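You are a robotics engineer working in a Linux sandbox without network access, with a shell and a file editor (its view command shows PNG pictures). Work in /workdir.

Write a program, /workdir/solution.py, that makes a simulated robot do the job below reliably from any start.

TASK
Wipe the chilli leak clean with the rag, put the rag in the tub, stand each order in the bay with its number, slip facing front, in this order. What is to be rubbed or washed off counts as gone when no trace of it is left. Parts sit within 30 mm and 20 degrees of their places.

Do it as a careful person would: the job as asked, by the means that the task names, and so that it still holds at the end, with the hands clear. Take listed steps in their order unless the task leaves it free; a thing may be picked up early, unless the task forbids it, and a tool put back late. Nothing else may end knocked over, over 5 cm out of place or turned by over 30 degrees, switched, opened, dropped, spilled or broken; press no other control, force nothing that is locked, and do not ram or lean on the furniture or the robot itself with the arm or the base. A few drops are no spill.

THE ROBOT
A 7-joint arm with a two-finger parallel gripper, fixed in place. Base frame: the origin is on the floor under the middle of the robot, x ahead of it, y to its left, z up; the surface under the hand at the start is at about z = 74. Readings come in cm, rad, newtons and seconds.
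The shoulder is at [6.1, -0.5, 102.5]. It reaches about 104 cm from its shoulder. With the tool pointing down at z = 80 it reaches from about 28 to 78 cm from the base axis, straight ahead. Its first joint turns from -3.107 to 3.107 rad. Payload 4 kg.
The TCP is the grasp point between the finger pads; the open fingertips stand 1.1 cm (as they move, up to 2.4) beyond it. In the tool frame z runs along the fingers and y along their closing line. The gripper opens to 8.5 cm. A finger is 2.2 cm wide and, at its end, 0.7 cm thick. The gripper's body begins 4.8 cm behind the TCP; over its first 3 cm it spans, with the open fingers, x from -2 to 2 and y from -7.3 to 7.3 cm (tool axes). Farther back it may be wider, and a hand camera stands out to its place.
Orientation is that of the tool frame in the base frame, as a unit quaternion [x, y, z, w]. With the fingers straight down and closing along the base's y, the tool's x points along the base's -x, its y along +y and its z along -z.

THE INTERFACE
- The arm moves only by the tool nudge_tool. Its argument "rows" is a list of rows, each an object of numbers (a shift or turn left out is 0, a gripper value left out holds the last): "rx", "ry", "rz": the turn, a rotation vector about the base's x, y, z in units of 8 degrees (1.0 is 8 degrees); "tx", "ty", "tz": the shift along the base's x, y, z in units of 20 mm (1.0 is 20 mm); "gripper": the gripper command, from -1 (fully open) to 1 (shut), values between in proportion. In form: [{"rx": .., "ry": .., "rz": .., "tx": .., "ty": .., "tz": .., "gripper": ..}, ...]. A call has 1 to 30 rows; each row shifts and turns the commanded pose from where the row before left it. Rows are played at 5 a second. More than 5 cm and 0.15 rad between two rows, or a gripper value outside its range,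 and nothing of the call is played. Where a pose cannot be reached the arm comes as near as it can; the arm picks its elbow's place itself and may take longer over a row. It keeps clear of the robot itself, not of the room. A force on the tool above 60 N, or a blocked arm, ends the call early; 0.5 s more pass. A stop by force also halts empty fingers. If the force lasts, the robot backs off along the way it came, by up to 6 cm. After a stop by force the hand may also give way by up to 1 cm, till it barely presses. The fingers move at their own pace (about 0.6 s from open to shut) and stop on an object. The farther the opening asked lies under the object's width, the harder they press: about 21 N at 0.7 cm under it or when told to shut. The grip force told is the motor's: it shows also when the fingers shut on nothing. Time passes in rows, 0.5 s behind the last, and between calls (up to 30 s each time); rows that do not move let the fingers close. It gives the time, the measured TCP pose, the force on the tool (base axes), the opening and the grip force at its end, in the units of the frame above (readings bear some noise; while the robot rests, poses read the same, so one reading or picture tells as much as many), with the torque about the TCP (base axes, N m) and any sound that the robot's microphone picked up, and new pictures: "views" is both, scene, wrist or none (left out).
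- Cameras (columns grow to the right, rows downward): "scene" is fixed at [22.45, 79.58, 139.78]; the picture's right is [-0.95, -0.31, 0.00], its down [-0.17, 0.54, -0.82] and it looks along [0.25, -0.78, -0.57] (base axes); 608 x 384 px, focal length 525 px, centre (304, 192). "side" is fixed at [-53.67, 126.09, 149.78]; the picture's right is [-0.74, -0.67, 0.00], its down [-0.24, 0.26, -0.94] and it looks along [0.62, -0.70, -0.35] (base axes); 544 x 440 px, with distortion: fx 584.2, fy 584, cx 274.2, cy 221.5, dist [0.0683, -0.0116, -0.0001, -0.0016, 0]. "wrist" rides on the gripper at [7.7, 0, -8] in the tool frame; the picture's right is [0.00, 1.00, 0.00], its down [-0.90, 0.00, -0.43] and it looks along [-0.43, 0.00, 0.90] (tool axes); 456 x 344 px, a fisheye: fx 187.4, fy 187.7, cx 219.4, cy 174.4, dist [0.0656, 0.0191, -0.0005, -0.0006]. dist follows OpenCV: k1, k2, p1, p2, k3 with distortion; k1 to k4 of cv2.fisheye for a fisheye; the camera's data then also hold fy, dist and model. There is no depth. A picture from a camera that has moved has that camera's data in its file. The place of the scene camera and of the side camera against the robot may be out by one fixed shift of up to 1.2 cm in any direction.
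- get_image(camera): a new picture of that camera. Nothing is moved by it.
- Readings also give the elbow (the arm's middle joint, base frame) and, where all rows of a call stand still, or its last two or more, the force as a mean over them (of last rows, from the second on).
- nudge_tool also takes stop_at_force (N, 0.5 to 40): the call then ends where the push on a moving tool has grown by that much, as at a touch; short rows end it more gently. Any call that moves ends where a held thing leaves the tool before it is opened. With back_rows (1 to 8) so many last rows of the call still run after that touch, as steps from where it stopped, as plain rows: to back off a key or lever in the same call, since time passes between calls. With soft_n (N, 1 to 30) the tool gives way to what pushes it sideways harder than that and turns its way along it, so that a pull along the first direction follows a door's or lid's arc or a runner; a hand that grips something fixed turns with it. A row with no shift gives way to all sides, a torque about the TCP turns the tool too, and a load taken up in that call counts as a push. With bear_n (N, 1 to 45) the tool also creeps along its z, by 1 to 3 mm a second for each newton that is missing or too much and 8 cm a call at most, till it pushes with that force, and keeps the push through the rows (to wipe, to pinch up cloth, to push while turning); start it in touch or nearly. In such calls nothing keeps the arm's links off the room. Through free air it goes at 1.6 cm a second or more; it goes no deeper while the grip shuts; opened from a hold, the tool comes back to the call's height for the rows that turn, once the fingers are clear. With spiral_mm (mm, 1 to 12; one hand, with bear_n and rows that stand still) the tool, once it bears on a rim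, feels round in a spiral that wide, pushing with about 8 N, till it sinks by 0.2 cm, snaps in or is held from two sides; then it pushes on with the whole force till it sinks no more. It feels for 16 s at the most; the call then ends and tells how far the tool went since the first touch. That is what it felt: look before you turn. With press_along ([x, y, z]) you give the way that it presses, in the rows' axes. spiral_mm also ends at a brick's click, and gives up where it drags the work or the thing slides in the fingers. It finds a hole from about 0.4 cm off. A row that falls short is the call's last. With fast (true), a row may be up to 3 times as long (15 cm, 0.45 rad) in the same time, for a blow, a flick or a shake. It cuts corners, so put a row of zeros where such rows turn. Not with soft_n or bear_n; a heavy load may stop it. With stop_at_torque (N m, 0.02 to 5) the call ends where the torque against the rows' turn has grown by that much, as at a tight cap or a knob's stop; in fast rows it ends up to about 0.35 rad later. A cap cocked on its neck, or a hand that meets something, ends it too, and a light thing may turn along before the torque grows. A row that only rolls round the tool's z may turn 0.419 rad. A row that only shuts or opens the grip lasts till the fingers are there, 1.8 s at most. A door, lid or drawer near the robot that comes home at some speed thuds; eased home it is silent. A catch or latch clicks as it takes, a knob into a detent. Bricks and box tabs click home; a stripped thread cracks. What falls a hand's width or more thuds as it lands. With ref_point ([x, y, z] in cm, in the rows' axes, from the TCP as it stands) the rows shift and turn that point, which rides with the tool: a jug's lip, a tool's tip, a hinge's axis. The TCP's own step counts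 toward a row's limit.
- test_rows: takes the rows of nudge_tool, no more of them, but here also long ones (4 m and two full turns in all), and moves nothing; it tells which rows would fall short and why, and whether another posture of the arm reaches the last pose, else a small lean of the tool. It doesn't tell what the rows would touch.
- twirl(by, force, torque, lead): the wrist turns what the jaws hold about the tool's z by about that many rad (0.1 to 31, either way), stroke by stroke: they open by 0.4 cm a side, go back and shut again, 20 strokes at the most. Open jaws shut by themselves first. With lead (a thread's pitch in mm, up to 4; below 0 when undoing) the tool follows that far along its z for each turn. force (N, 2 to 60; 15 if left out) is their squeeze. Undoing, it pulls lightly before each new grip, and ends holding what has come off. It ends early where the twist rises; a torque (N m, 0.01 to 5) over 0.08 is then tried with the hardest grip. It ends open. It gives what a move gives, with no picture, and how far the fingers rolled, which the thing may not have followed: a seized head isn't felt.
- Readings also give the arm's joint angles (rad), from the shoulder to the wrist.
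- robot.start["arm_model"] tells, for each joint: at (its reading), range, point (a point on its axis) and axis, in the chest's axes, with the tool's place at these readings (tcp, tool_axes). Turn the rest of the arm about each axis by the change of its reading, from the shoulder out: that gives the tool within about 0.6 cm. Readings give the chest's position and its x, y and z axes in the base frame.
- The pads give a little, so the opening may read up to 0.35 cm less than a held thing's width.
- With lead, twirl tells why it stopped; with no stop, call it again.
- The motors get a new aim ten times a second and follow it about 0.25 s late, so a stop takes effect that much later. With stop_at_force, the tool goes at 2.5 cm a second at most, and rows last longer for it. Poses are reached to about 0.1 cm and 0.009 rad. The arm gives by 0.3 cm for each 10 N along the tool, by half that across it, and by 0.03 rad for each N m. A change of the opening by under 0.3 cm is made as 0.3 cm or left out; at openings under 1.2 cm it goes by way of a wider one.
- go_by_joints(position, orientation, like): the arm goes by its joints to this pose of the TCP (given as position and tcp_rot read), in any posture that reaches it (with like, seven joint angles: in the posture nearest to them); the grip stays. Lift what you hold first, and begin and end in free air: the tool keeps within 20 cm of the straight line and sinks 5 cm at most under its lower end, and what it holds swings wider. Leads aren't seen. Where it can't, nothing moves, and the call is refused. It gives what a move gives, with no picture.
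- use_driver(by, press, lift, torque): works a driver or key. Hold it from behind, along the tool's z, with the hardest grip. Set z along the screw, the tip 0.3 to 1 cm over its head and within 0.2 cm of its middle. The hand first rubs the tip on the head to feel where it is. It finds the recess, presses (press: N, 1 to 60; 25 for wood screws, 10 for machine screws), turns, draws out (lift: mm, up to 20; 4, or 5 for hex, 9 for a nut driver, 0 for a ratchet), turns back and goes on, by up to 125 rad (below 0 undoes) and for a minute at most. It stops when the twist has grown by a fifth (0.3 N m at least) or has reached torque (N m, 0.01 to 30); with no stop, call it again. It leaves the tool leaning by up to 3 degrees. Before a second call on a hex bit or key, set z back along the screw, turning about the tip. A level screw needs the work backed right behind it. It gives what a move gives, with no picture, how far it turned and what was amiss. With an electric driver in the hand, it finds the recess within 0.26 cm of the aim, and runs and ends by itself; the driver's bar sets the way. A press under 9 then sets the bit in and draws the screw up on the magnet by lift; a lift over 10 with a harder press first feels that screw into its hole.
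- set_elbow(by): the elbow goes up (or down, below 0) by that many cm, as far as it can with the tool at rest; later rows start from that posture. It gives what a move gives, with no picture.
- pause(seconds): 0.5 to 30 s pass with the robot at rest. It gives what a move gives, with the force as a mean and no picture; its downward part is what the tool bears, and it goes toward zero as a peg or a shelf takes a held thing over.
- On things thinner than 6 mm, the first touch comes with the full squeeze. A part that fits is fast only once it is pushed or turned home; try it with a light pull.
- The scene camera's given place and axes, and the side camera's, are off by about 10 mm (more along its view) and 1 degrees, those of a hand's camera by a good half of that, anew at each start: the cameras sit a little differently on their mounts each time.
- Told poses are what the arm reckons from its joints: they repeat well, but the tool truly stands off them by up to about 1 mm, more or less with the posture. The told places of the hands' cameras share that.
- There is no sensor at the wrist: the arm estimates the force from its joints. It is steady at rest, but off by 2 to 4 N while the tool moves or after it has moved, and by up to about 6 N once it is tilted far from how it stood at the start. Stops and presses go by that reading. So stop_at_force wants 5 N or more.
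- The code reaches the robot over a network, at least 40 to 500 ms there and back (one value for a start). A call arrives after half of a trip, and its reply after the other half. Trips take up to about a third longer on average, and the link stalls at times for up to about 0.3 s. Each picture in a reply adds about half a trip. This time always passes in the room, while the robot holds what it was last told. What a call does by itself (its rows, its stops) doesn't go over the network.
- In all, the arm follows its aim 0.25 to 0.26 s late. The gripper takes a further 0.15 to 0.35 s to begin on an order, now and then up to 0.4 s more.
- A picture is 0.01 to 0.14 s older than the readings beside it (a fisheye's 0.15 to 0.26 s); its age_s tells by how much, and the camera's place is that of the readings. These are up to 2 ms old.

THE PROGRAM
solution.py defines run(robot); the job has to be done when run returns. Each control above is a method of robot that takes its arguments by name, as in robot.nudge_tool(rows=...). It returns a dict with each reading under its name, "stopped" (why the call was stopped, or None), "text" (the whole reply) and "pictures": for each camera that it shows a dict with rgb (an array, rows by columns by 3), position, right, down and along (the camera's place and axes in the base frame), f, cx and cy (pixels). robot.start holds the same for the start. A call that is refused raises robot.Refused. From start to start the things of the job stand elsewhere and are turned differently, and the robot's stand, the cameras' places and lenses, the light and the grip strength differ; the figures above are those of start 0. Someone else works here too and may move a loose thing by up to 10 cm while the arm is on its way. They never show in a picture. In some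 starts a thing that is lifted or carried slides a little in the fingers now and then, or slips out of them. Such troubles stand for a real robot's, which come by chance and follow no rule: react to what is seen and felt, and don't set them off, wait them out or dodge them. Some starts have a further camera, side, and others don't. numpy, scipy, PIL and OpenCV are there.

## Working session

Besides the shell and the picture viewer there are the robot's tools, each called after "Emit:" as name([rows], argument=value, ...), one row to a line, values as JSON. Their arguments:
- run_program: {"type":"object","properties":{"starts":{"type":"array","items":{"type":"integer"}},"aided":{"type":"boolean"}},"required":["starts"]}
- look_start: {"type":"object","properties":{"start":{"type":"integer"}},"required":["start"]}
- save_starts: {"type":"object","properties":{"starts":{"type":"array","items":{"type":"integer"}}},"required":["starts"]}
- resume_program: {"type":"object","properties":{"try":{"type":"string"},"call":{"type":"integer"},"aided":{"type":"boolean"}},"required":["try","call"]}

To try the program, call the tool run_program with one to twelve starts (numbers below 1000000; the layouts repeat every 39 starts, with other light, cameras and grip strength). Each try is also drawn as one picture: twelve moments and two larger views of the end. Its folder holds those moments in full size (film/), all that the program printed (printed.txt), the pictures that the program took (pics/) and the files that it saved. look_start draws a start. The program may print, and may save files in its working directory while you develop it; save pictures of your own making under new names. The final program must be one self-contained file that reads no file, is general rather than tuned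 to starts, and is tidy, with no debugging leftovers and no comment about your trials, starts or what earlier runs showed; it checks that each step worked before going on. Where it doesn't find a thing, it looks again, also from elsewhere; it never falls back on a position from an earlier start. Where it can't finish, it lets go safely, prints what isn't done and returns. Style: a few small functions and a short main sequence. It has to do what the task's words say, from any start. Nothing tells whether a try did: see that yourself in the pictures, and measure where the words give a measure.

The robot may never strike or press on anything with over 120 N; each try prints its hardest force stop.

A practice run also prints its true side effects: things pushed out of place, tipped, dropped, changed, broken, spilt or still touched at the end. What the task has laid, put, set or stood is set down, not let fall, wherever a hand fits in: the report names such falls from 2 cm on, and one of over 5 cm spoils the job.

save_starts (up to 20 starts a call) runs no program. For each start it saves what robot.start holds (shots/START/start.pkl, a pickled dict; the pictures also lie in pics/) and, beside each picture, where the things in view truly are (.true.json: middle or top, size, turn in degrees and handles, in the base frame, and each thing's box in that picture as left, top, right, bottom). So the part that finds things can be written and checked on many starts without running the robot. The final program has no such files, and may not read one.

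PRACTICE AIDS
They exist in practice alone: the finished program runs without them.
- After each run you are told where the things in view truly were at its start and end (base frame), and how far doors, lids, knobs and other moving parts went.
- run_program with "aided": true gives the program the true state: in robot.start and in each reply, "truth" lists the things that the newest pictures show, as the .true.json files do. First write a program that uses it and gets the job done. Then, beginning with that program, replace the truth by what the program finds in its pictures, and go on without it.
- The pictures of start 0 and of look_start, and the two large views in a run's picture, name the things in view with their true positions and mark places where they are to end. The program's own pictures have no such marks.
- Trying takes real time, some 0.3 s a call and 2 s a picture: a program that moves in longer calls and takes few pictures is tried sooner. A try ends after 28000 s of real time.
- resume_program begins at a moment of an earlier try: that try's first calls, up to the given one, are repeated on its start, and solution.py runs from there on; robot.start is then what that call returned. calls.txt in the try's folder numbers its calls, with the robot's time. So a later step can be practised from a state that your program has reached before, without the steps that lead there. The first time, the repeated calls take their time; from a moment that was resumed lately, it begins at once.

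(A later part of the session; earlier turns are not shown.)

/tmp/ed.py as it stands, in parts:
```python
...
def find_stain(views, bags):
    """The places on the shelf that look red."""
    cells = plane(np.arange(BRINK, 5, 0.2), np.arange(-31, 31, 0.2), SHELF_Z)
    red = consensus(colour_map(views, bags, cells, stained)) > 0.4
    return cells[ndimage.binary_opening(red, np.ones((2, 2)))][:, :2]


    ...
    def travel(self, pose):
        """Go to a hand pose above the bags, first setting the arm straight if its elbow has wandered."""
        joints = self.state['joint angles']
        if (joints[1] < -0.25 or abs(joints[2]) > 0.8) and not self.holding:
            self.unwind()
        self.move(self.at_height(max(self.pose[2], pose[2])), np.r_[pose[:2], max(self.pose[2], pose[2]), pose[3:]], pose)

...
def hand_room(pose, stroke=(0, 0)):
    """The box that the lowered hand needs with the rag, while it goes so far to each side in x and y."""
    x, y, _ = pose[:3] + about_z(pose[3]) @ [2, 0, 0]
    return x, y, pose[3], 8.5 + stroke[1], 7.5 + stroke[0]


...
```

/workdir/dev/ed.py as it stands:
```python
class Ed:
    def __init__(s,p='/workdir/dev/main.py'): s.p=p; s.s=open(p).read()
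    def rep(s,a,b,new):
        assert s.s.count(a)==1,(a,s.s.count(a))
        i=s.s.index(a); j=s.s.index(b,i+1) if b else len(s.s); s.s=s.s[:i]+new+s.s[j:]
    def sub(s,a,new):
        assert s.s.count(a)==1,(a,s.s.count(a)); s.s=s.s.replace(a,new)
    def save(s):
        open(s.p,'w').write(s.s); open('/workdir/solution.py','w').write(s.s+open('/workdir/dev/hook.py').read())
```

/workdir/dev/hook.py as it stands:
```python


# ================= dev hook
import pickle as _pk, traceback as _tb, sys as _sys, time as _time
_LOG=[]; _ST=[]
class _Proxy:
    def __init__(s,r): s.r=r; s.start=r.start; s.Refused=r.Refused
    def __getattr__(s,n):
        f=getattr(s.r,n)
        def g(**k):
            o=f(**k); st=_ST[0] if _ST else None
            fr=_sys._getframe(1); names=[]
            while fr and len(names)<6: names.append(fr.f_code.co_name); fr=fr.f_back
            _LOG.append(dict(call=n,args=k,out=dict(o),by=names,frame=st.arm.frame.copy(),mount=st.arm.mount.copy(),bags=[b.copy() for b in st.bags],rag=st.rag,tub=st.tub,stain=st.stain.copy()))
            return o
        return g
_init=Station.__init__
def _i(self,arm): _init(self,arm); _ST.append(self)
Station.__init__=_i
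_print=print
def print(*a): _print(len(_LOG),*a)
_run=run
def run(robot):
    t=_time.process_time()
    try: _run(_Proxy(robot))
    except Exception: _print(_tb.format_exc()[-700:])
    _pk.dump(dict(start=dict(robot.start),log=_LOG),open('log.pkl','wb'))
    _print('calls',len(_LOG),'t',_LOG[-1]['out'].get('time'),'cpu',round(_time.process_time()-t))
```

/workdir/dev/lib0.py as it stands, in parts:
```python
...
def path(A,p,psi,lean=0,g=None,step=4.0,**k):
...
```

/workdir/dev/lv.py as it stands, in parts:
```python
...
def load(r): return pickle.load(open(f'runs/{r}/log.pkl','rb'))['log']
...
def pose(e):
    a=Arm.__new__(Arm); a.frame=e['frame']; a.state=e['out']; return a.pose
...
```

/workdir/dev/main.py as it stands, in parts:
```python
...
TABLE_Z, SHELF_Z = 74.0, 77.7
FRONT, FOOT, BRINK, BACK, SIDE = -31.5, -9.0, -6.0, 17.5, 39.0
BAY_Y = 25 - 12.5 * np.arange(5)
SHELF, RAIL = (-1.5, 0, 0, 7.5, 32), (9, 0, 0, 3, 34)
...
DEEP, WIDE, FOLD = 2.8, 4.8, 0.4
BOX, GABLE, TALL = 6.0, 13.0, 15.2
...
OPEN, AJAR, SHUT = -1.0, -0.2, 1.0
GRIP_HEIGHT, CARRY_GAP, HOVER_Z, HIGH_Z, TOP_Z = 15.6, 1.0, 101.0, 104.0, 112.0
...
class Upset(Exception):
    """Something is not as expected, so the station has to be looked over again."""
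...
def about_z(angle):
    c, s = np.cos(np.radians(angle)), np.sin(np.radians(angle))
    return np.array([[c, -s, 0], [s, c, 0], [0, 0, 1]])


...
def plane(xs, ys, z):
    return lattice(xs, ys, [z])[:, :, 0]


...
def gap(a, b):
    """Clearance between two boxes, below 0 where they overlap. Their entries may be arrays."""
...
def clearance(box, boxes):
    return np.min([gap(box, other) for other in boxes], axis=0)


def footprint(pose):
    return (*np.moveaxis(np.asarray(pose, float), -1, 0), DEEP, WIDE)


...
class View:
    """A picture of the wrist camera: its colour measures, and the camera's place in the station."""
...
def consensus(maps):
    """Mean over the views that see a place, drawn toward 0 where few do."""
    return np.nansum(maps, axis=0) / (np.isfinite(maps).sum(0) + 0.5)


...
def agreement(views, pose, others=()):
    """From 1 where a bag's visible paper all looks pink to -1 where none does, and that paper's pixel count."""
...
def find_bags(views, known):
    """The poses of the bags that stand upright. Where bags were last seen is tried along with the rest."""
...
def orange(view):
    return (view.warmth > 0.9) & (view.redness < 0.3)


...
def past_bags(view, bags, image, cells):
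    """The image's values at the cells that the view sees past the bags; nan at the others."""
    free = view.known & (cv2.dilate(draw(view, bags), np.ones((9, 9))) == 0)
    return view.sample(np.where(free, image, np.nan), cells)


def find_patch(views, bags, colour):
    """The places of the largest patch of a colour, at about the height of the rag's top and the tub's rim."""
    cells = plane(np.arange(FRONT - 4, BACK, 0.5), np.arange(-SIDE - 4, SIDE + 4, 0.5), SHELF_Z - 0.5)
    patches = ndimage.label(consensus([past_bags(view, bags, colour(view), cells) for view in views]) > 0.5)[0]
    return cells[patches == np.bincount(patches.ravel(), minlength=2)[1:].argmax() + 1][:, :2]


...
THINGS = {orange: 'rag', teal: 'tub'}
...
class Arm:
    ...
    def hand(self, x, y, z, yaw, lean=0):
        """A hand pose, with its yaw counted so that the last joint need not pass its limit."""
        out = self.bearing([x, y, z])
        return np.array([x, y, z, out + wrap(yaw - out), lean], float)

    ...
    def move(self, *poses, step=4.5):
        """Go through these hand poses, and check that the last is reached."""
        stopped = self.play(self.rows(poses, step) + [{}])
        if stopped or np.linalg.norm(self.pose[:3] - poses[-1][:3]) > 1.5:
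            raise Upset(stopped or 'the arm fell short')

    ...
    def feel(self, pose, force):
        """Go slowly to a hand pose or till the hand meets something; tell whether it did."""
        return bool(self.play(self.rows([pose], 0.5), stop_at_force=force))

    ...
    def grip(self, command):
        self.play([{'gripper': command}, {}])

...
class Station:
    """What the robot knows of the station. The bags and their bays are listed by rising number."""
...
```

View /tmp/o.png

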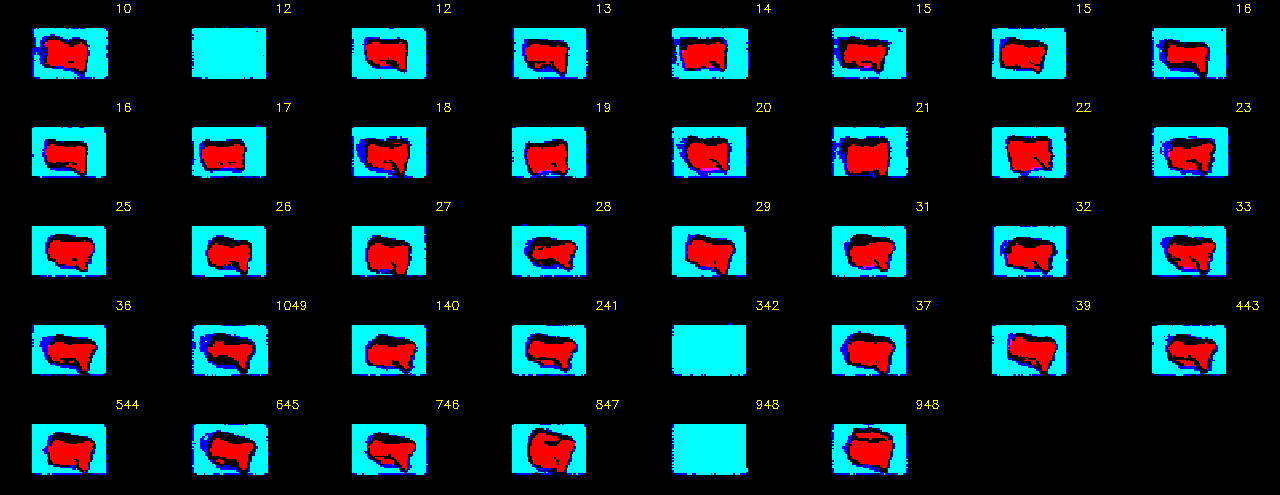

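```bash
cd /workdir; python - <<'EOF'
import sys; sys.path.insert(0,'dev')
from ed import Ed
e=Ed()
e.sub('''"""The places of the largest patch of a colour, at about the height of the rag's top and the tub's rim."""''','''"""The places of the larger patches of a colour, at about the height of the rag's top and the tub's rim."""''')
e.sub('''    return cells[patches == np.bincount(patches.ravel(), minlength=2)[1:].argmax() + 1][:, :2]
''','''    sizes = np.bincount(patches.ravel(), weights=patches.ravel() > 0)
    return cells[sizes[patches] > sizes.max() / 8][:, :2]
''')
e.save()
EOF
cat dev/ck.py | head -30; cat > dev/ly.py <<'EOF'
import sys,glob,os; sys.path.insert(0,'dev')
from lv import *
import main
def pink(view): return view.pink>0
main.THINGS[pink]='bag'
def surveys(L):
    ids=[i for i,e in enumerate(L) if e['call']=='get_image' and 'look_over' in e['by']]
    return [ids[k:k+8] for k in range(0,len(ids),8)]
R=[]
for d in sorted(glob.glob('runs/01[478]*')):
    L=load(d[5:])
    for s in surveys(L)[:4]:
        if len(s)<8: continue
        n=L[min(s[-1]+1,len(L)-1)]; B=n['bags']
        if not B or not any(b[0]<-9 for b in B): continue
        V=[View(L[i]['out']['pictures']['wrist'],n['frame'],n['mount']) for i in s]; o=[]
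        for i,b in enumerate(B):
            if b[0]<-9:
                cells = plane(np.arange(FRONT - 4, FOOT, 0.5), np.arange(-SIDE - 4, SIDE + 4, 0.5), SHELF_Z - 0.5)
                m=consensus([past_bags(v,B[:i]+B[i+1:],pink(v),cells) for v in V])>.5
                p=ndimage.label(m)[0]; P=cells[p==np.bincount(p.ravel(),minlength=2)[1:].argmax()+1][:,:2]
                (x,y),(a,c),yaw=cv2.minAreaRect(np.float32(P)); o.append('%.2f n%d (%.1f,%.1f) %.1fx%.1f a%.0f'%(agreement(V,b,B[:i]+B[i+1:])[0],len(P),x,y,a,c,yaw))
        print(d[9:],s[0],' | '.join(o))
EOF
python dev/ly.py
```

```text
import sys,glob; sys.path.insert(0,'dev')
from lv import *
cells = plane(np.arange(FRONT, BACK, 0.5), np.arange(-SIDE, SIDE, 0.5), SHELF_Z-.5)
R=[];P=[]
for d in sorted(glob.glob(f'runs/{sys.argv[1]}*')):
    L=load(d[5:])
    for i,e in enumerate(L):
        if e['call']!='get_image' or 'look_over' in e['by'] or not e['bags'] or 'lay_rag' in e['by']: continue
        held=L[i-1]['out'].get('finger_force',0)>5
        v=View(e['out']['pictures']['wrist'],e['frame'],e['mount'],held); B=e['bags']; T=things(e)
        if any(str(11+k) in T and np.hypot(*(T[str(11+k)][:2]-b[:2]))>1.2 for k,b in enumerate(B)): continue
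        for k,b in enumerate(B):
            o=B[:k]+B[k+1:]; s,n=agreement([v],b,o)
            if n>800:
                f=fit_bag([v],b,o)[0]; full=(draw(v,[b])==PINK).sum()
                px=v.project(on_bag(b,np.array([0,0,8.])))
                R.append((np.hypot(*(f-b)[:2]),abs(f-b)[2],n,n/full,s,distance(v,b),*px))
        p=[]
        for box,test in ((e['rag'],lambda view: (view.warmth > 0.9) & (view.redness < 0.3)),(e['tub'],lambda view: (view.redness < -0.09) & (view.warmth < -0.15))):
            m=consensus(colour_map([v],B,cells,test))>.5; m=ndimage.binary_opening(m,np.ones((3,3))); c=cells[m]
            p.append((gap((c[:,0],c[:,1],0,0,0),box)>2.5).sum())
        P.append(p)
        if max(p)>40: print(d,i,p,e['by'][1:3],pose(L[i-1]))
R=np.array(R); np.save('/tmp/R.npy',R); print(len(P),np.max(P,0))
start12 122 0.78 n271 (-25.5,8.2) 8.0x9.5 a0 | 0.84 n271 (-25.6,-4.2) 7.1x10.8 a5 | 0.80 n297 (-16.8,-4.2) 12.5x6.5 a90
start13 99 0.82 n301 (-16.8,-3.2) 12.5x6.5 a90 | 0.79 n271 (-26.2,-3.2) 10.5x7.5 a90 | 0.75 n292 (-25.5,9.7) 6.7x12.6 a4
start15 49 0.78 n283 (-16.8,-1.0) 12.0x6.5 a90 | 0.78 n325 (-26.5,-2.9) 8.4x11.6 a3
start15 141 0.80 n302 (-17.0,-4.0) 13.0x6.0 a90 | 0.76 n285 (-26.2,-4.2) 11.5x7.5 a90 | 0.71 n285 (-26.2,8.5) 11.0x8.5 a90
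start16 45 0.81 n372 (-21.3,9.1) 14.2x8.5 a16 | 0.80 n346 (-25.2,-4.5) 12.0x8.5 a90
start16 155 0.76 n315 (-13.9,26.1) 6.3x15.4 a14 | 0.78 n338 (-25.2,-5.2) 13.5x7.5 a90 | 0.78 n318 (-25.2,8.2) 11.5x8.5 a90
start18 30 0.84 n323 (-13.5,1.7) 13.0x7.3 a83
start20 49 0.79 n391 (-25.9,10.2) 9.3x12.8 a6 | 0.81 n340 (-25.5,-5.1) 8.3x13.0 a6
start23 35 0.71 n348 (-25.1,-2.6) 9.0x12.8 a17
start32 69 0.73 n277 (-25.6,8.1) 11.8x7.2 a86 | 0.80 n295 (-26.0,-3.8) 11.1x7.4 a87 | 0.77 n276 (-16.8,-3.0) 13.0x6.5 a90
start1049 38 0.71 n371 (-24.9,-2.8) 8.9x12.9 a6
start342 65 0.82 n294 (-16.5,-3.2) 12.5x7.0 a90 | 0.82 n311 (-26.2,-3.5) 12.0x7.5 a90 | 0.58 n628 (-20.3,11.2) 11.4x16.5 a87
start342 86 0.83 n318 (-16.8,-3.5) 13.2x6.8 a88 | 0.85 n288 (-25.8,-3.8) 11.5x6.5 a90 | 0.58 n623 (-20.2,11.2) 11.5x16.5 a90
start342 112 0.81 n293 (-16.5,-3.2) 12.5x7.0 a90 | 0.81 n298 (-25.8,-3.2) 11.5x6.5 a90 | 0.58 n629 (-20.2,11.2) 11.5x16.5 a90
start645 35 0.81 n366 (-25.4,-2.5) 9.3x12.8 a16
start948 35 0.81 n363 (-25.8,-3.8) 11.5x9.5 a90
start948 101 0.81 n301 (-17.0,-4.0) 13.0x6.0 a90 | 0.83 n319 (-26.2,-3.5) 12.0x7.5 a90 | 0.75 n345 (-25.8,13.0) 9.5x13.0 a0
```

```bash
cd /workdir; python - <<'EOF'
import sys; sys.path.insert(0,'dev')
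from ed import Ed
e=Ed()
e.sub('''def past_bags(''','''def pink(view):
    return view.pink > 0


def past_bags(''')
e.rep('def find_box(','def find_stain(','''def box_round(patch):
    """The box round a patch, with its yaw across its long side."""
    (x, y), (a, b), yaw = cv2.minAreaRect(np.float32(patch))
    return x, y, yaw + 90 * (a > b), min(a, b) / 2, max(a, b) / 2


def find_box(views, bags, colour):
    patch = find_patch(views, bags, colour)
    if len(patch) < 100:
        raise Upset(f'the {THINGS[colour]} was not seen')
    return box_round(patch)


def find_fallen(views, bags):
    """The box round a bag that lies on the table, if one does: pink that no standing bag explains."""
    patch = find_patch(views, bags, pink)
    patch = patch[(patch[:, 0] < FOOT) & (abs(patch[:, 1]) < SIDE)]
    return box_round(patch) if len(patch) > 250 else None


''')
e.sub('''        bags = find_bags(views, self.bags)
''','''        bags = find_bags(views, self.bags)
        fallen = find_fallen(views, bags)
        if fallen:
            right_bag(arm, fallen, bags)
            raise Upset('a bag had fallen over')
''')
e.sub('''# ---------------------------------------------------------------- the rag

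''','''def right_bag(arm, box, bags):
    """Stand up a bag that fell off the shelf: pinch its handles, and swing the hand back while lifting them."""
    yaw = box[2] % 180 - 90

    def at(ahead, z, lean=0):
        return arm.hand(*(box[:2] + about_z(yaw)[:2, 0] * (ahead - box[4])), z, yaw, lean)

    standing = [footprint(bag) for bag in bags if gap((*bag, 0, 0), box) > 0]
    if clearance(hand_room(at(-2, HIGH_Z)), [RAIL, *standing]) < -1:
        raise Upset('a fallen bag lies too near the others')
    low = TABLE_Z + DEEP
    arm.grip(WIDE_AJAR)
    arm.travel(at(-2.5, HIGH_Z))
    if arm.feel(at(-2.5, low), force=8):
        raise Upset('the fingers met something beside a fallen bag')
    arm.move(at(0, low), at(0, low), at(-0.6, low), step=0.5)  # this squares the fold against the fingers
    arm.grip(SHUT)
    if not arm.holding:
        raise Upset('the handles of a fallen bag were not gripped')
    arm.move(*[at(lean / 30, low + HANDLES * np.sin(np.radians(lean + SAG)), -lean) for lean in range(0, 61, 10)], step=1)
    arm.grip(WIDE_AJAR)
    arm.move(at(6, arm.pose[2] + 6, -60), at(6, HIGH_Z), step=1)


# ---------------------------------------------------------------- the rag

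''')
e.save()
EOF
python - <<'EOF'
import numpy as np
for a in range(0,61,10):
    t=np.radians(a+24); print(a, 74+17.3*np.sin(t)+2.8*np.cos(t), 76.8+15.8*np.sin(t), 76.8+15.8*np.sin(np.radians(a+30)))
EOF
python - <<'EOF'
import sys,glob,os; sys.path.insert(0,'/workdir/dev'); os.chdir('/workdir')
from lv import *
def surveys(L):
    ids=[i for i,e in enumerate(L) if e['call']=='get_image' and 'look_over' in e['by']]
    return [ids[k:k+8] for k in range(0,len(ids),8)]
R=[]
for d in sorted(glob.glob('runs/01[478]*')):
    L=load(d[5:])
    for s in surveys(L)[:4]:
        if len(s)<8: continue
        n=L[min(s[-1]+1,len(L)-1)]; B=n['bags']
        if not B: continue
        V=[View(L[i]['out']['pictures']['wrist'],n['frame'],n['mount']) for i in s]
        p=find_patch(V,B,pink); p=p[(p[:,0]<FOOT)&(abs(p[:,1])<SIDE)]; R.append(len(p))
        if len(p)>50: print(d,s[0],len(p),np.round(box_round(p),1), np.round(find_fallen(V,B[:4]) or 0,1))
print(sorted(R)[-10:])
EOF
```

```text
0 83.59447120661063 83.22643896059765 84.7
10 85.99534243319803 85.6352478748378 86.95604423304732
20 88.03174124988888 87.77560225325216 88.90350220127985
30 89.64179270910552 89.58246851112416 90.48320137979412
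40 90.776576211985 91.00094593152684 91.64714340841735
50 91.40161193602052 91.98793479582544 92.35996249759289
60 91.49790848702055 92.51344594681872 92.6
runs/014_start10 153 56 [-20.2 -23.7 172.4   3.5   4.7] 0
runs/014_start12 247 74 [-20.5 -22.6 159.4   4.1   5.5] 0
runs/014_start13 99 92 [-19.2 -22.5 180.    3.8   6. ] [-24.3  -6.3   4.4   3.4  22.3]
runs/014_start13 171 97 [-19.  -22.7 176.4   3.9   6.1] 0
runs/014_start14 153 65 [-19.8 -23.5 180.    3.8   5. ] 0
runs/014_start15 141 86 [-19.3 -24.1 177.1   4.1   5.3] [-22.8  -8.1  12.3   5.2  22.4]
runs/014_start15 202 68 [-19.3 -23.2 172.4   3.7   5.7] 0
runs/014_start16 155 62 [-19.4 -23.  164.1   3.6   5.2] [-25.2   8.2 180.    4.2   5.8]
runs/014_start16 205 76 [-18.5 -22.5 176.6   3.8   5.8] 0
runs/014_start17 155 83 [-19.  -23.5 180.    3.5   6. ] 0
runs/014_start18 181 100 [-18.8 -22.7 171.3   4.2   5.3] 0
runs/014_start19 154 75 [-18.2 -22.1   6.7   4.    5.5] 0
runs/014_start20 184 86 [-19.4 -22.5 173.7   4.    5.2] 0
runs/014_start22 154 72 [-19.  -21.8 180.    4.5   5.8] 0
runs/017_start23 191 80 [-18.5 -21.8   0.    4.    4.8] 0
runs/017_start25 178 71 [-21.8 -20.5 135.    4.1   5.5] 0
runs/017_start26 175 84 [-19.2 -21.8 161.6   4.2   5.4] 0
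runs/017_start27 174 56 [-21.6 -21.3 168.7   0.9   5.3] 0
runs/017_start28 172 114 [-19.2 -21.  167.9   3.9   5.9] 0
runs/017_start29 174 58 [-20.7 -21.6 150.3   4.2   5.4] 0
runs/017_start31 174 101 [-20.1 -21.6 158.2   4.5   5.6] 0
runs/017_start32 187 81 [-20.1 -21.7 156.8   4.    5.2] 0
runs/017_start33 174 83 [-18.7 -20.7 176.2   4.1   6. ] 0
runs/017_start36 173 87 [-20.  -20.9 151.9   4.4   5.6] 0
runs/018_start1049 214 126 [-19.3 -21.9 167.9   3.9   5.8] 0
runs/018_start140 174 101 [-19.2 -21.5 162.6   4.3   6. ] 0
runs/018_start241 176 92 [-19.1 -20.9 168.7   4.    5.9] 0
runs/018_start342 65 247 [-20.3  11.5  87.9   5.3   8.3] [-20.3  11.2  86.6   5.7   8.3]
runs/018_start342 86 188 [-15.1  11.2   5.7   3.4   5.7] [-20.2  11.2  90.    5.8   8.2]
runs/018_start342 112 232 [-20.2  12.   90.    5.    8.2] [-20.2  11.2  90.    5.8   8.2]
runs/018_start37 177 105 [-21.5 -20.9 136.7   4.1   5.8] 0
runs/018_start39 191 86 [-20.3 -20.9 151.9   4.7   5.8] 0
runs/018_start443 178 95 [-18.5 -20.7 172.4   4.2   6.3] 0
runs/018_start544 175 102 [-21.  -19.7 129.8   3.9   5.9] 0
runs/018_start645 208 147 [-19.1 -21.6 164.1   4.2   5.8] 0
runs/018_start746 175 134 [-19.7 -21.7 158.2   4.4   6.2] 0
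runs/018_start847 175 63 [-20.2 -21.8 156.4   4.7   5.1] 0
runs/018_start948 242 72 [-23.1 -21.3 169.7   2.    5.5] 0
[101, 102, 105, 114, 126, 134, 147, 188, 232, 247]
```

```bash
cd /workdir; python - <<'EOF'
import sys; sys.path.insert(0,'dev')
from ed import Ed
e=Ed()
e.sub("    return view.pink > 0\n","    return (view.pink > 0) & ~orange(view)\n")
e.rep('def find_fallen(','def find_stain(','''def find_fallen(views, bags):
    """If a bag lies on the table: the box round it, and the poses of the bags that stand."""
    for standing in itertools.combinations(bags, len(BAY_Y) - 1):
        patch = find_patch(views, standing, pink)
        patch = patch[(patch[:, 0] < FOOT) & (abs(patch[:, 1]) < SIDE)]
        if len(patch) > 450:
            box = box_round(patch)
            if abs(box[3] - WIDE) < 2 and -0.5 < box[4] - TALL / 2 < 2:
                return box, standing


''')
e.sub("right_bag(arm, fallen, bags)","right_bag(arm, *fallen)")
e.sub("def right_bag(arm, box, bags):","def right_bag(arm, box, standing):")
e.sub('''    standing = [footprint(bag) for bag in bags if gap((*bag, 0, 0), box) > 0]
    if clearance(hand_room(at(-2, HIGH_Z)), [RAIL, *standing]) < -1:
        raise Upset('a fallen bag lies too near the others')
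    low = TABLE_Z + DEEP
    arm.grip(WIDE_AJAR)
''','''    low, wide = TABLE_Z + DEEP, (OPEN + AJAR) / 2
    if clearance(hand_room(at(-2, low)), map(footprint, standing)) < -1:
        raise Upset('a fallen bag lies too near the others')
    arm.grip(wide)
''')
e.sub('''    arm.move(*[at(lean / 30, low + HANDLES * np.sin(np.radians(lean + SAG)), -lean) for lean in range(0, 61, 10)], step=1)
    arm.grip(WIDE_AJAR)
''','''    sag = 30  # how far the bag turns in the pinch by its own weight
    arm.move(*[at(lean / 30, low + GRIP_HEIGHT * np.sin(np.radians(sag + lean)), -lean) for lean in range(0, 61, 10)], step=1)
    arm.grip(wide)
''')
e.save()
EOF
cat > dev/drop.py <<'EOF'

# ================= test harness: let one bag go over the slope
_N=[0]; _plan=plan_carry; _WHICH={}
def plan_carry(station,i,take,leave):
    path=_plan(station,i,take,leave)
    if path is None: return None
    xs=np.array([p[0] for p in path])
    if xs.min()<-9 and xs.max()>-5:
        _N[0]+=1
        if _N[0]==1+int(station.arm.robot.start['pictures']['wrist']['rgb'].sum())%7:
            k=int(np.argmax((xs[:-1]+7.5)*(xs[1:]+7.5)<=0)); f=(-7.5-xs[k])/(xs[k+1]-xs[k]); cut=path[k]*(1-f)+path[k+1]*f
            arm=station.arm; mv=arm.move
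            def move(*poses,step=4.5):
                if len(poses)>3 or poses[-1] is path[-1]:
                    del arm.move; mv(*path[1:k+1],cut,step=3); arm.grip(AJAR); print('DROPPED',_N[0],11+i,cut.round(1).tolist()); raise Upset('dropped')
                mv(*poses,step=step)
            arm.move=move
    return path
_rb=right_bag
def right_bag(arm,box,standing):
    print('fallen',np.round(box,1).tolist()); _rb(arm,box,standing)
_sv=Station.survey; _AFTER=[0]
def _survey(self):
    if _N[0]>=1+int(self.arm.robot.start['pictures']['wrist']['rgb'].sum())%7:
        _AFTER[0]+=1
        if _AFTER[0]>3: raise RuntimeError('enough')
    _sv(self)
    if _AFTER[0]: print('RECOVERED',np.round(self.bags,1).tolist()); raise RuntimeError('enough')
Station.survey=_survey
EOF
sed -i 's/_print(_tb.format_exc()\[-700:\])/_print(_tb.format_exc()[-700:] if "enough" not in _tb.format_exc() else "")/' dev/hook.py
cat dev/main.py dev/drop.py dev/hook.py > solution.py
python - <<'EOF'
import sys,glob,os,time; sys.path.insert(0,'/workdir/dev'); os.chdir('/workdir')
from lv import *
def surveys(L):
    ids=[i for i,e in enumerate(L) if e['call']=='get_image' and 'look_over' in e['by']]
    return [ids[k:k+8] for k in range(0,len(ids),8)]
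for d in sorted(glob.glob('runs/01[48]*')):
    L=load(d[5:])
    for s in surveys(L)[1:4]:
        if len(s)<8: continue
        n=L[min(s[-1]+1,len(L)-1)]; B=n['bags']
        V=[View(L[i]['out']['pictures']['wrist'],n['frame'],n['mount']) for i in s]; t=time.time()
        f=find_fallen(V,B)
        if f: print(d,s[0],np.round(f[0],1),time.time()-t)
EOF
```

```text
runs/018_start342 65 [-20.3  11.2  86.6   5.7   8.3] 0.01874065399169922
runs/018_start342 86 [-20.3  11.2  87.4   5.6   8.3] 0.01842808723449707
runs/018_start342 112 [-20.2  11.2  90.    5.8   8.2] 0.016580820083618164
```

Emit:
run_program(starts=[2001,2002,2003,2004,2005,2006,2007,2008], aided=true)

```text
start 2001: the program ran to its end; ended at 451 s after 194 calls; force stops 0; side effects: none; picture: runs/022_start2001/film.png
truly, at the start (base frame, cm): rag middle [42.0, 17.1, 75.2], its own corners [[37.5, 23.6, 74.3], [37.0, 22.4, 74.9], [34.8, 21.9, 74.3], [36.2, 23.1, 75.8]], 31% lying open; tub top [41.8, -26.5, 74.4], turned -90.0 degrees; order eleven bag middle [58.7, -15.6, 86.8], turned 166.0 degrees; order twelve bag middle [59.8, -30.6, 86.8], turned -100.0 degrees; order thirteen bag middle [58.5, 21.5, 86.8], turned 129.0 degrees; order fourteen bag middle [59.1, -3.4, 86.8], turned 19.0 degrees; order fifteen bag middle [61.8, 8.9, 86.8], turned -89.0 degrees; tub middle [41.8, -26.5, 75.8], turned -90.0 degrees
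truly, at the end (base frame, cm): rag middle [41.4, -26.2, 76.7], its own corners [[41.7, -32.7, 74.9], [43.3, -32.5, 75.0], [45.5, -31.8, 74.7], [43.8, -33.0, 76.6]], 21% lying open; tub top [41.8, -26.5, 74.4], turned -90.0 degrees; order eleven bag middle [44.3, -8.3, 83.1], turned -90.0 degrees; order twelve bag middle [61.4, 7.6, 86.8], turned -90.0 degrees; order thirteen bag middle [36.2, 19.2, 83.1], turned 89.0 degrees; order fourteen bag middle [36.3, -7.5, 83.1], turned -90.0 degrees; order fifteen bag middle [61.3, -30.4, 86.8], turned -90.0 degrees; tub middle [41.8, -26.5, 75.8], turned -90.0 degrees
144 DROPPED 5 13 [-7.5, 27.0, 94.3, 121.8, 0.0]
144 Looking again: dropped
164 fallen [-19.0, 25.2, 90.0, 5.8, 8.0]
173 Looking again: the arm fell short
194 RECOVERED [[-17.0, -3.3, 2.3], [0.3, 12.8, 0.7], [-25.1, 24.3, -178.2], [-25.1, -2.5, 0.5], [0.3, -25.5, 1.0]]

calls 194 t None cpu 12

start 2002: the program ran to its end; ended at 390 s after 202 calls; force stops 0; side effects: none; picture: runs/022_start2002/film.png
truly, at the start (base frame, cm): rag middle [52.0, 22.1, 75.2], its own corners [[47.5, 28.6, 74.3], [47.0, 27.5, 74.9], [44.8, 27.0, 74.3], [46.2, 28.1, 75.8]], 31% lying open; chilli leak middle [69.4, 1.2, 77.8], turned -90.0 degrees; tub top [51.8, -21.5, 74.4], turned -90.0 degrees; order eleven bag middle [71.0, -12.5, 86.8], turned -86.0 degrees; order twelve bag middle [70.5, -24.1, 86.8], turned -93.0 degrees; order thirteen bag middle [71.9, 25.6, 86.8], turned -88.0 degrees; order fourteen bag middle [71.0, -0.6, 86.8], turned -93.0 degrees; order fifteen bag middle [70.5, 13.2, 86.8], turned -88.0 degrees; cleaner bottle middle [38.5, 58.0, 81.0], turned 0.0 degrees
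truly, at the end (base frame, cm): rag middle [51.8, -21.3, 76.6], its own corners [[52.0, -28.1, 75.3], [53.2, -27.4, 75.2], [56.0, -27.4, 74.7], [54.1, -28.3, 75.9]], 23% lying open; chilli leak middle [69.4, 1.2, 77.8], turned -90.0 degrees; tub top [51.8, -21.5, 74.4], turned -90.0 degrees; order eleven bag middle [46.0, 7.8, 83.1], turned -90.0 degrees; order twelve bag middle [70.9, 12.5, 86.8], turned -90.0 degrees; order thirteen bag middle [71.9, 25.6, 86.8], turned -88.0 degrees; order fourteen bag middle [50.1, -2.9, 76.8], turned -91.0 degrees; order fifteen bag middle [71.2, -25.0, 86.8], turned -90.0 degrees
146 DROPPED 5 14 [-7.5, -3.0, 94.3, -90.0, 0.0]
146 Looking again: dropped
165 fallen [-19.2, -3.2, 90.0, 5.8, 8.2]
165 Looking again: a fallen bag lies too near the others
183 fallen [-19.0, -3.2, 90.0, 5.8, 8.0]
183 Looking again: a fallen bag lies too near the others
201 fallen [-19.2, -2.8, 90.0, 5.8, 8.2]
201 Looking again: a fallen bag lies too near the others

calls 202 t 389.8 cpu 15

start 2003: the program ran to its end; ended at 443 s after 220 calls; force stops 0; side effects: none; picture: runs/022_start2003/film.png
truly, at the start (base frame, cm): rag middle [47.0, 32.1, 75.2], its own corners [[42.5, 38.6, 74.3], [42.0, 37.4, 74.9], [39.8, 36.9, 74.3], [41.2, 38.1, 75.8]], 31% lying open; chilli leak middle [64.4, 11.2, 77.8], turned -90.0 degrees; tub top [46.8, -11.5, 74.4], turned -90.0 degrees; order eleven bag middle [65.6, -6.6, 86.8], turned -84.0 degrees; order twelve bag middle [66.5, -19.1, 86.8], turned -82.0 degrees; order thirteen bag middle [66.7, 34.3, 86.8], turned -90.0 degrees; order fourteen bag middle [66.5, 9.0, 86.8], turned -94.0 degrees; order fifteen bag middle [65.2, 22.5, 86.8], turned -88.0 degrees;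 tub middle [46.8, -11.5, 75.8], turned -90.0 degrees
truly, at the end (base frame, cm): rag middle [47.0, -11.1, 76.7], its own corners [[47.5, -18.2, 75.6], [48.4, -17.0, 75.0], [51.2, -16.1, 74.7], [50.0, -17.8, 76.2]], 22% lying open; chilli leak middle [64.4, 11.2, 77.8], turned -90.0 degrees; tub top [46.8, -11.5, 74.4], turned -90.0 degrees; order eleven bag middle [49.5, 36.2, 83.1], turned -87.0 degrees; order twelve bag middle [65.9, 22.7, 86.8], turned -90.0 degrees; order thirteen bag middle [66.3, 9.9, 86.8], turned -90.0 degrees; order fourteen bag middle [66.3, -2.8, 86.8], turned -90.0 degrees; order fifteen bag middle [66.2, -16.3, 86.8], turned -90.0 degrees; tub middle [46.8, -11.5, 75.8], turned -90.0 degrees
169 DROPPED 7 11 [-7.5, 25.0, 94.3, 90.0, 10.0]
169 Looking again: dropped
190 fallen [-19.0, 25.2, 90.0, 5.8, 8.0]
199 Looking again: the arm fell short
220 RECOVERED [[-16.9, 26.5, 5.9], [-0.1, 12.9, 1.6], [0.3, 0.1, 1.9], [0.3, -12.8, 1.1], [0.4, -26.1, 2.0]]

calls 220 t None cpu 14

start 2004: the program ran to its end; ended at 234 s after 120 calls; force stops 0; side effects: none; picture: runs/022_start2004/film.png
truly, at the start (base frame, cm): rag middle [48.8, -10.6, 75.2], its own corners [[50.2, -2.8, 74.3], [49.1, -3.2, 74.9], [47.2, -2.0, 74.3], [49.0, -2.2, 75.8]], 31% lying open; chilli leak middle [46.4, -37.6, 77.8], turned -135.0 degrees; tub top [17.9, -41.2, 74.4], turned -135.0 degrees; order eleven bag middle [38.7, -46.7, 86.8], turned -136.0 degrees; order twelve bag middle [31.8, -55.4, 86.8], turned 135.0 degrees; order thirteen bag middle [64.3, -21.9, 86.8], turned -132.0 degrees; order fourteen bag middle [47.9, -39.1, 86.8], turned -143.0 degrees; order fifteen bag middle [56.3, -30.3, 86.8], turned -128.0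 degrees; tub middle [17.9, -41.2, 75.8], turned -135.0 degrees
truly, at the end (base frame, cm): rag middle [48.8, -10.6, 75.2], its own corners [[50.2, -2.8, 74.3], [49.1, -3.2, 74.9], [47.2, -2.0, 74.3], [49.0, -2.2, 75.8]], 31% lying open; chilli leak middle [46.4, -37.6, 77.8], turned -135.0 degrees; tub top [17.9, -41.2, 74.4], turned -135.0 degrees; order eleven bag middle [32.6, -14.3, 83.1], turned -168.0 degrees; order twelve bag middle [31.8, -55.4, 86.8], turned 135.0 degrees; order thirteen bag middle [64.3, -21.9, 86.8], turned -132.0 degrees; order fourteen bag middle [24.2, -22.7, 83.1], turned -100.0 degrees; order fifteen bag middle [34.8, -25.0, 76.8], turned -135.0 degrees
63 DROPPED 3 15 [-7.5, 2.0, 94.3, 90.0, 0.0]
63 Looking again: dropped
83 fallen [-17.2, 2.0, 90.0, 5.5, 7.8]
83 Looking again: a fallen bag lies too near the others
101 fallen [-17.2, 2.0, 90.0, 5.5, 7.8]
101 Looking again: a fallen bag lies too near the others
119 fallen [-17.2, 2.0, 90.0, 5.5, 7.8]
119 Looking again: a fallen bag lies too near the others

calls 120 t 234.1 cpu 13

start 2005: the program ran to its end; ended at 492 s after 207 calls; force stops 0; side effects: none; picture: runs/022_start2005/film.png
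truly, at the start (base frame, cm): rag middle [42.0, 22.1, 75.2], its own corners [[37.5, 28.6, 74.3], [37.0, 27.5, 74.9], [34.8, 27.0, 74.3], [36.2, 28.1, 75.8]], 31% lying open; chilli leak middle [59.4, 1.2, 77.8], turned -90.0 degrees; tub top [41.8, -21.5, 74.4], turned -90.0 degrees; order eleven bag middle [61.6, -11.6, 86.8], turned 92.0 degrees; order twelve bag middle [58.3, -22.2, 86.8], turned -179.0 degrees; order thirteen bag middle [59.6, 25.1, 86.8], turned -86.0 degrees; order fourteen bag middle [59.3, 1.7, 86.8], turned 165.0 degrees; order fifteen bag middle [61.0, 12.5, 86.8], turned -85.0 degrees
truly, at the end (base frame, cm): rag middle [41.5, -20.7, 76.8], its own corners [[42.0, -27.4, 75.4], [43.4, -26.6, 75.3], [46.1, -25.5, 74.7], [44.6, -27.3, 76.0]], 21% lying open; chilli leak middle [59.4, 1.2, 77.8], turned -90.0 degrees; tub top [41.8, -21.5, 74.4], turned -90.0 degrees; order eleven bag middle [44.2, -2.9, 83.1], turned -90.0 degrees; order twelve bag middle [61.3, 12.2, 86.8], turned -90.0 degrees; order thirteen bag middle [39.4, 26.0, 83.1], turned -75.0 degrees; order fourteen bag middle [61.3, -12.8, 86.8], turned -90.0 degrees; order fifteen bag middle [61.2, -25.2, 86.8], turned -90.0 degrees; tub middle [41.8, -21.5, 75.8], turned -90.0 degrees
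158 DROPPED 6 13 [-7.5, 25.0, 94.3, 94.9, 0.0]
158 Looking again: dropped
177 fallen [-19.5, 24.8, 90.0, 5.8, 8.0]
186 Looking again: the arm fell short
207 RECOVERED [[-17.1, -3.0, 2.0], [0.3, 12.6, 1.6], [-22.0, 26.2, 17.2], [0.4, -12.6, 2.0], [0.4, -25.0, 1.2]]

calls 207 t None cpu 13

start 2006: the program ran to its end; ended at 416 s after 192 calls; force stops 0; side effects: snack is still touched; picture: runs/022_start2006/film.png
truly, at the start (base frame, cm): rag middle [42.0, 22.1, 75.2], its own corners [[37.5, 28.6, 74.3], [37.0, 27.5, 74.9], [34.8, 27.0, 74.3], [36.2, 28.1, 75.8]], 31% lying open; chilli leak middle [59.4, 1.2, 77.8], turned -90.0 degrees; tub top [41.8, -21.5, 74.4], turned -90.0 degrees; order eleven bag middle [61.1, -13.1, 86.8], turned -95.0 degrees; order twelve bag middle [59.4, -24.1, 86.8], turned 6.0 degrees; order thirteen bag middle [61.8, 25.0, 86.8], turned -89.0 degrees; order fourteen bag middle [58.3, -0.1, 86.8], turned -32.0 degrees; order fifteen bag middle [61.1, 11.9, 86.8], turned -85.0 degrees; cleaner bottle middle [28.5, 58.0, 81.0], turned 0.0 degrees
truly, at the end (base frame, cm): rag middle [41.3, -21.3, 76.8], its own corners [[42.5, -28.1, 74.7], [43.7, -27.1, 74.8], [45.6, -26.6, 74.7], [44.1, -28.1, 75.7]], 21% lying open; tub top [41.8, -21.5, 74.4], turned -90.0 degrees; order eleven bag middle [36.1, 8.0, 83.1], turned -90.0 degrees; order twelve bag middle [61.3, 12.8, 86.8], turned -90.0 degrees; order thirteen bag middle [61.8, 25.0, 86.8], turned -89.0 degrees; order fourteen bag middle [21.7, -2.8, 75.8], turned -90.0 degrees; order fifteen bag middle [42.5, -2.3, 76.8], turned -90.0 degrees; tub middle [41.8, -21.5, 75.8], turned -90.0 degrees
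131 DROPPED 4 15 [-7.5, -3.0, 94.3, -90.0, 0.0]
131 Looking again: dropped
150 fallen [-17.2, -2.2, 90.0, 5.8, 7.8]
150 Looking again: a fallen bag lies too near the others
168 fallen [-17.2, -2.5, 90.0, 6.0, 7.8]
168 Looking again: a fallen bag lies too near the others
191 Looking again: the slips could not be read

calls 192 t 415.5 cpu 15

start 2007: the program ran to its end; ended at 460 s after 218 calls; force stops 0; side effects: none; picture: runs/022_start2007/film.png
truly, at the start (base frame, cm): rag middle [42.0, 32.1, 75.2], its own corners [[37.5, 38.6, 74.3], [37.0, 37.4, 74.9], [34.8, 36.9, 74.3], [36.2, 38.1, 75.8]], 31% lying open; chilli leak middle [59.4, 11.2, 77.8], turned -90.0 degrees; tub top [41.8, -11.5, 74.4], turned -90.0 degrees; order eleven bag middle [59.6, -4.8, 86.8], turned 167.0 degrees; order twelve bag middle [59.3, -14.9, 86.8], turned -173.0 degrees; order thirteen bag middle [59.0, 36.9, 86.8], turned -92.0 degrees; order fourteen bag middle [60.3, 6.5, 86.8], turned -100.0 degrees; order fifteen bag middle [61.0, 25.2, 86.8], turned -10.0 degrees; tub middle [41.8, -11.5, 75.8], turned -90.0 degrees
truly, at the end (base frame, cm): rag middle [42.2, -10.9, 76.6], its own corners [[42.6, -17.5, 75.4], [44.0, -16.5, 74.7], [46.7, -15.5, 74.7], [45.4, -17.4, 75.7]], 22% lying open; chilli leak middle [59.4, 11.2, 77.8], turned -90.0 degrees; tub top [41.8, -11.5, 74.4], turned -90.0 degrees; order eleven bag middle [40.5, 36.6, 83.1], turned -71.0 degrees; order twelve bag middle [61.5, 22.1, 86.8], turned -90.0 degrees; order thirteen bag middle [61.4, 9.7, 86.8], turned -90.0 degrees; order fourteen bag middle [61.4, -2.8, 86.8], turned -90.0 degrees; order fifteen bag middle [61.3, -14.3, 86.8], turned -90.0 degrees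; tub middle [41.8, -11.5, 75.8], turned -90.0 degrees
169 DROPPED 7 11 [-7.5, 25.0, 94.3, 90.0, 0.0]
169 Looking again: dropped
188 fallen [-19.5, 25.2, 90.0, 5.8, 8.0]
197 Looking again: the arm fell short
218 RECOVERED [[-20.9, 26.9, 21.3], [0.5, 12.4, 1.0], [0.4, -0.2, 0.5], [0.4, -12.6, 1.8], [0.4, -24.3, 1.9]]

calls 218 t None cpu 13

start 2008: the program ran to its end; ended at 109 s after 65 calls; force stops 0; side effects: none; picture: runs/022_start2008/film.png
truly, at the start (base frame, cm): rag middle [42.0, 22.1, 75.2], its own corners [[37.5, 28.6, 74.3], [37.0, 27.5, 74.9], [34.8, 27.0, 74.3], [36.2, 28.1, 75.8]], 31% lying open; chilli leak middle [59.4, 1.2, 77.8], turned -90.0 degrees; tub top [41.8, -21.5, 74.4], turned -90.0 degrees; order eleven bag middle [61.4, -12.8, 86.8], turned -89.0 degrees; order twelve bag middle [61.7, -24.7, 86.8], turned 101.0 degrees; order thirteen bag middle [58.8, 25.4, 86.8], turned -134.0 degrees; order fourteen bag middle [61.0, -0.7, 86.8], turned -88.0 degrees; order fifteen bag middle [61.0, 12.5, 86.8], turned -85.0 degrees; tub middle [41.8, -21.5, 75.8], turned -90.0 degrees
truly, at the end (base frame, cm): rag middle [42.0, 22.1, 75.2], its own corners [[37.5, 28.6, 74.3], [37.0, 27.5, 74.9], [34.8, 27.0, 74.3], [36.2, 28.1, 75.8]], 31% lying open; chilli leak middle [59.4, 1.2, 77.8], turned -90.0 degrees; tub top [41.8, -21.5, 74.4], turned -90.0 degrees; order eleven bag middle [44.9, -2.9, 81.3], turned -92.0 degrees; order twelve bag middle [61.7, -24.7, 86.8], turned 101.0 degrees; order thirteen bag middle [58.8, 25.4, 86.8], turned -134.0 degrees; order fourteen bag middle [36.3, -3.2, 83.1], turned -90.0 degrees; order fifteen bag middle [61.0, 12.5, 86.8], turned -85.0 degrees
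46 DROPPED 2 11 [-7.5, -3.0, 94.3, -90.0, 0.0]
46 Looking again: dropped
65 RECOVERED [[-14.3, -3.7, 252.3], [0.9, -24.8, -168.9], [-2.1, 25.4, -43.2], [-25.2, -3.3, 0.7], [-0.0, 12.4, 5.9]]

calls 65 t None cpu 8
```

```bash
cd /workdir; python dev/lv.py 022_start2001 164 175 | cut -c1-200; python dev/lv.py 022_start2003 193 201 | cut -c1-200;  python dev/lv.py 022_start2007 191 198 | cut -c1-200; python - <<'EOF'
import sys; sys.path.insert(0,'dev')
from lv import *
for r,a in (('022_start2001',172),('022_start2003',198),('022_start2007',196)):
    L=load(r); print(L[a]['out']['text'][:260]); print([[(t['name'][6:11],t.get('tilt')) for t in e['out'].get('truth') or [] if t.get('tilt',0)>3] for e in L[a-4:a+3]])
EOF
```

```text
164 grip<right_bag<right_bag<survey<_s 2 [ -8.1  26.2 104.    0.2   0. ] q 0.4 0.5 0.0 1.2 -0.0 1.4 -0.4 w 6.86 F [ 0 -2  0]  
165 move<travel<right_bag<right_bag<su 8 [-29.5  25.3 104.   -0.5  -0. ] q 0.6 0.1 -0.1 1.8 0.0 1.3 -0.7 w 6.86 F [0 0 1]  
166 feel<right_bag<right_bag<survey<_s 30 [-29.5  25.3  89.2   0.1  -0.2] q 0.6 0.3 -0.1 2.1 0.0 0.8 -0.7 w 6.83 F [0 0 1]  
167 feel<right_bag<right_bag<survey<_s 25 [-29.5  25.2  77.    0.1  -0.2] q 0.6 0.6 -0.0 2.2 0.1 0.3 -0.7 w 6.83 F [0 0 2]  
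168 move<right_bag<right_bag<survey<_s 10 [-27.6  25.3  76.8   0.1  -0.1] q 0.6 0.6 -0.1 2.2 0.1 0.3 -0.7 w 6.86 F [1 1 0]   13[-20.   24.8  76.8 180. ]
169 grip<right_bag<right_bag<survey<_s 2 [-27.6  25.3  76.8   0.3   0. ] q 0.6 0.6 -0.1 2.2 0.1 0.3 -0.7 w 3.27 F [0 0 1]   13[-19.9  25.   76.7 178. ]
170 move<right_bag<right_bag<survey<_s 22 [-24.9  25.2  92.3  -0.3 -59.7] q 0.2 1.0 -0.2 1.2 -0.2 1.9 -0.4 w 3.2 F [ 0  2 -2]   13[-25.   24.8  84.5 179. ]
171 grip<right_bag<right_bag<survey<_s 2 [-25.   25.2  92.3  -0.2 -59.7] q 0.2 1.0 -0.2 1.2 -0.2 1.9 -0.4 w 6.83 F [ 0  1 -1]   13[-25.1  24.4  83.1 179. ]
172 move<right_bag<right_bag<survey<_s 18 [-22.3  25.2  96.5  -0.1 -60. ] q 0.1 1.1 -0.7 1.0 -0.0 2.1 -0.7 w 6.83 F [-1  1  0]  
173 grip<let_go<<module> 2 [-22.3  25.2  96.5  -0.2 -60.1] q 0.1 1.1 -0.6 1.0 -0.0 2.1 -0.7 w 5.12 F [-1  1  0]  
174 rise<let_go<<module> 4 [-22.2  25.2  97.   -0.7 -59.4] q 0.1 1.1 -0.7 1.0 -0.0 2.0 -0.7 w 5.12 F [0 0 0]  
175 rise<let_go<<module> 4 [-22.2  25.2  97.3  -0.7 -59.5] q 0.0 1.1 -0.7 1.0 -0.0 2.1 -0.7 w 5.12 F [ 1  1 -1]  
193 feel<right_bag<right_bag<survey<_s 25 [-29.5  25.3  77.1   0.1   0.1] q 0.8 0.7 -0.1 1.8 0.1 0.6 -0.9 w 6.75 F [-2  0  1]  
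194 move<right_bag<right_bag<survey<_s 9 [-27.6  25.2  76.9   0.1   0.2] q 0.8 0.8 -0.1 1.7 0.1 0.6 -0.9 w 6.75 F [-1  0  0]   11[-20.   25.5  76.8   0.1]
195 grip<right_bag<right_bag<survey<_s 2 [-27.6  25.2  76.8  -0.1   0.2] q 0.8 0.8 -0.0 1.7 0.1 0.6 -0.9 w 3.04 F [-2  0  0]  
196 move<right_bag<right_bag<survey<_s 22 [-25.2  25.2  92.2  -0.2 -53.2] q 0.4 1.3 -0.7 0.6 0.0 2.1 -0.9 w 3.04 F [ 1  0 -2]   11[-21.2  25.7  85.7   2.1]
197 grip<right_bag<right_bag<survey<_s 2 [-25.2  25.2  92.2  -0.2 -53.2] q 0.4 1.3 -0.7 0.6 0.0 2.1 -0.9 w 6.84 F [ 1 -1  0]   11[-16.8  26.4  83.1   3.1]
198 move<right_bag<right_bag<survey<_s 18 [-25.3  25.2  92.3  -0.2 -53.3] q 0.4 1.3 -0.7 0.6 0.0 2.1 -0.9 w 6.84 F [ 1 -1  0]  
199 grip<let_go<<module> 2 [-25.2  25.2  92.3  -0.2 -53.3] q 0.4 1.3 -0.7 0.6 0.0 2.1 -0.9 w 5.13 F [ 1 -1  0]  
200 rise<let_go<<module> 5 [-25.1  25.1  92.9  -0.7 -53. ] q 0.3 1.3 -0.8 0.6 0.1 2.0 -0.9 w 5.13 F [ 2 -1  0]  
201 rise<let_go<<module> 5 [-25.1  25.2  93.6  -1.2 -52.6] q 0.3 1.2 -0.8 0.6 0.1 2.0 -0.9 w 5.13 F [ 1 -1  1]  
191 feel<right_bag<right_bag<survey<_s 25 [-30.   25.3  76.5  -0.1   0.1] q 1.0 0.7 0.1 1.9 -0.2 0.5 -0.8 w 6.85 F [-1 -1 -3]  
192 move<right_bag<right_bag<survey<_s 10 [-28.   25.2  76.9  -0.1   0.1] q 1.0 0.7 0.1 1.9 -0.2 0.6 -0.8 w 6.85 F [-2  0 -3]   11[-20.5  24.9  76.8   0. ]
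193 grip<right_bag<right_bag<survey<_s 2 [-28.   25.2  76.8   0.1   0. ] q 1.0 0.7 0.1 1.9 -0.2 0.6 -0.8 w 3.07 F [0 0 0]  
194 move<right_bag<right_bag<survey<_s 22 [-25.4  25.2  92.4   0.2 -60. ] q 0.5 1.1 -0.1 0.9 -0.5 2.1 -0.6 w 3.01 F [-1  1 -4]   11[-22.9  25.6  85.1   3. ]
195 grip<right_bag<right_bag<survey<_s 2 [-25.4  25.2  92.4   0.2 -59.8] q 0.5 1.1 -0.1 0.9 -0.5 2.1 -0.6 w 6.8 F [ 0  0 -3]   11[-20.9  26.7  83.1  19. ]
196 move<right_bag<right_bag<survey<_s 18 [-23.8  25.3  94.9  -0.4 -60.1] q 0.3 1.3 -0.9 0.7 -0.0 2.1 -1.0 w 6.8 F [ 0  2 -2]  
197 grip<let_go<<module> 2 [-23.8  25.3  94.9  -0.4 -60.1] q 0.3 1.3 -0.9 0.7 -0.0 2.1 -1.0 w 5.12 F [ 0  2 -2]  
198 rise<let_go<<module> 5 [-23.8  25.3  95.5  -0.8 -60. ] q 0.3 1.2 -0.8 0.7 -0.0 2.1 -1.0 w 5.12 F [-1  0 -3]  
time: 415.8
position: [39.02, 20.06, 96.53]
tcp_rot: [0.866, -0.002, -0.5, 0.002]
contact_force: [-0.9, 0.6, 0.1]
torque: [-0.15, -0.02, -0.09]
grip_width: 6.83
finger_force: 0.0
joint angles: [0.063, 1.075, -0.653, 1.035, -0.028, 2.053, -0.703]
elbow: [42.79,
[[('thirt', 90)], [('thirt', 91)], [], [], [], [], []]
time: 412.8
position: [41.01, 35.04, 92.26]
tcp_rot: [0.894, -0.001, -0.449, -0.002]
contact_force: [1.0, -0.8, -0.5]
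torque: [-0.1, 0.27, 0.24]
grip_width: 6.84
finger_force: 0.0
joint angles: [0.353, 1.258, -0.723, 0.634, 0.014, 2.053, -0.878]
elbow: [43.71,
[[('eleve', 90)], [('eleve', 91)], [('eleve', 34)], [], [], [], []]
time: 430.1
position: [37.56, 35.19, 94.92]
tcp_rot: [0.866, -0.003, -0.501, -0.003]
contact_force: [-0.1, 2.1, -2.3]
torque: [-0.28, 0.12, 0.14]
grip_width: 6.8
finger_force: 0.1
joint angles: [0.307, 1.264, -0.869, 0.731, -0.002, 2.053, -0.997]
elbow: [44.29
[[('eleve', 90)], [('eleve', 91)], [('eleve', 21)], [], [], [], []]
```

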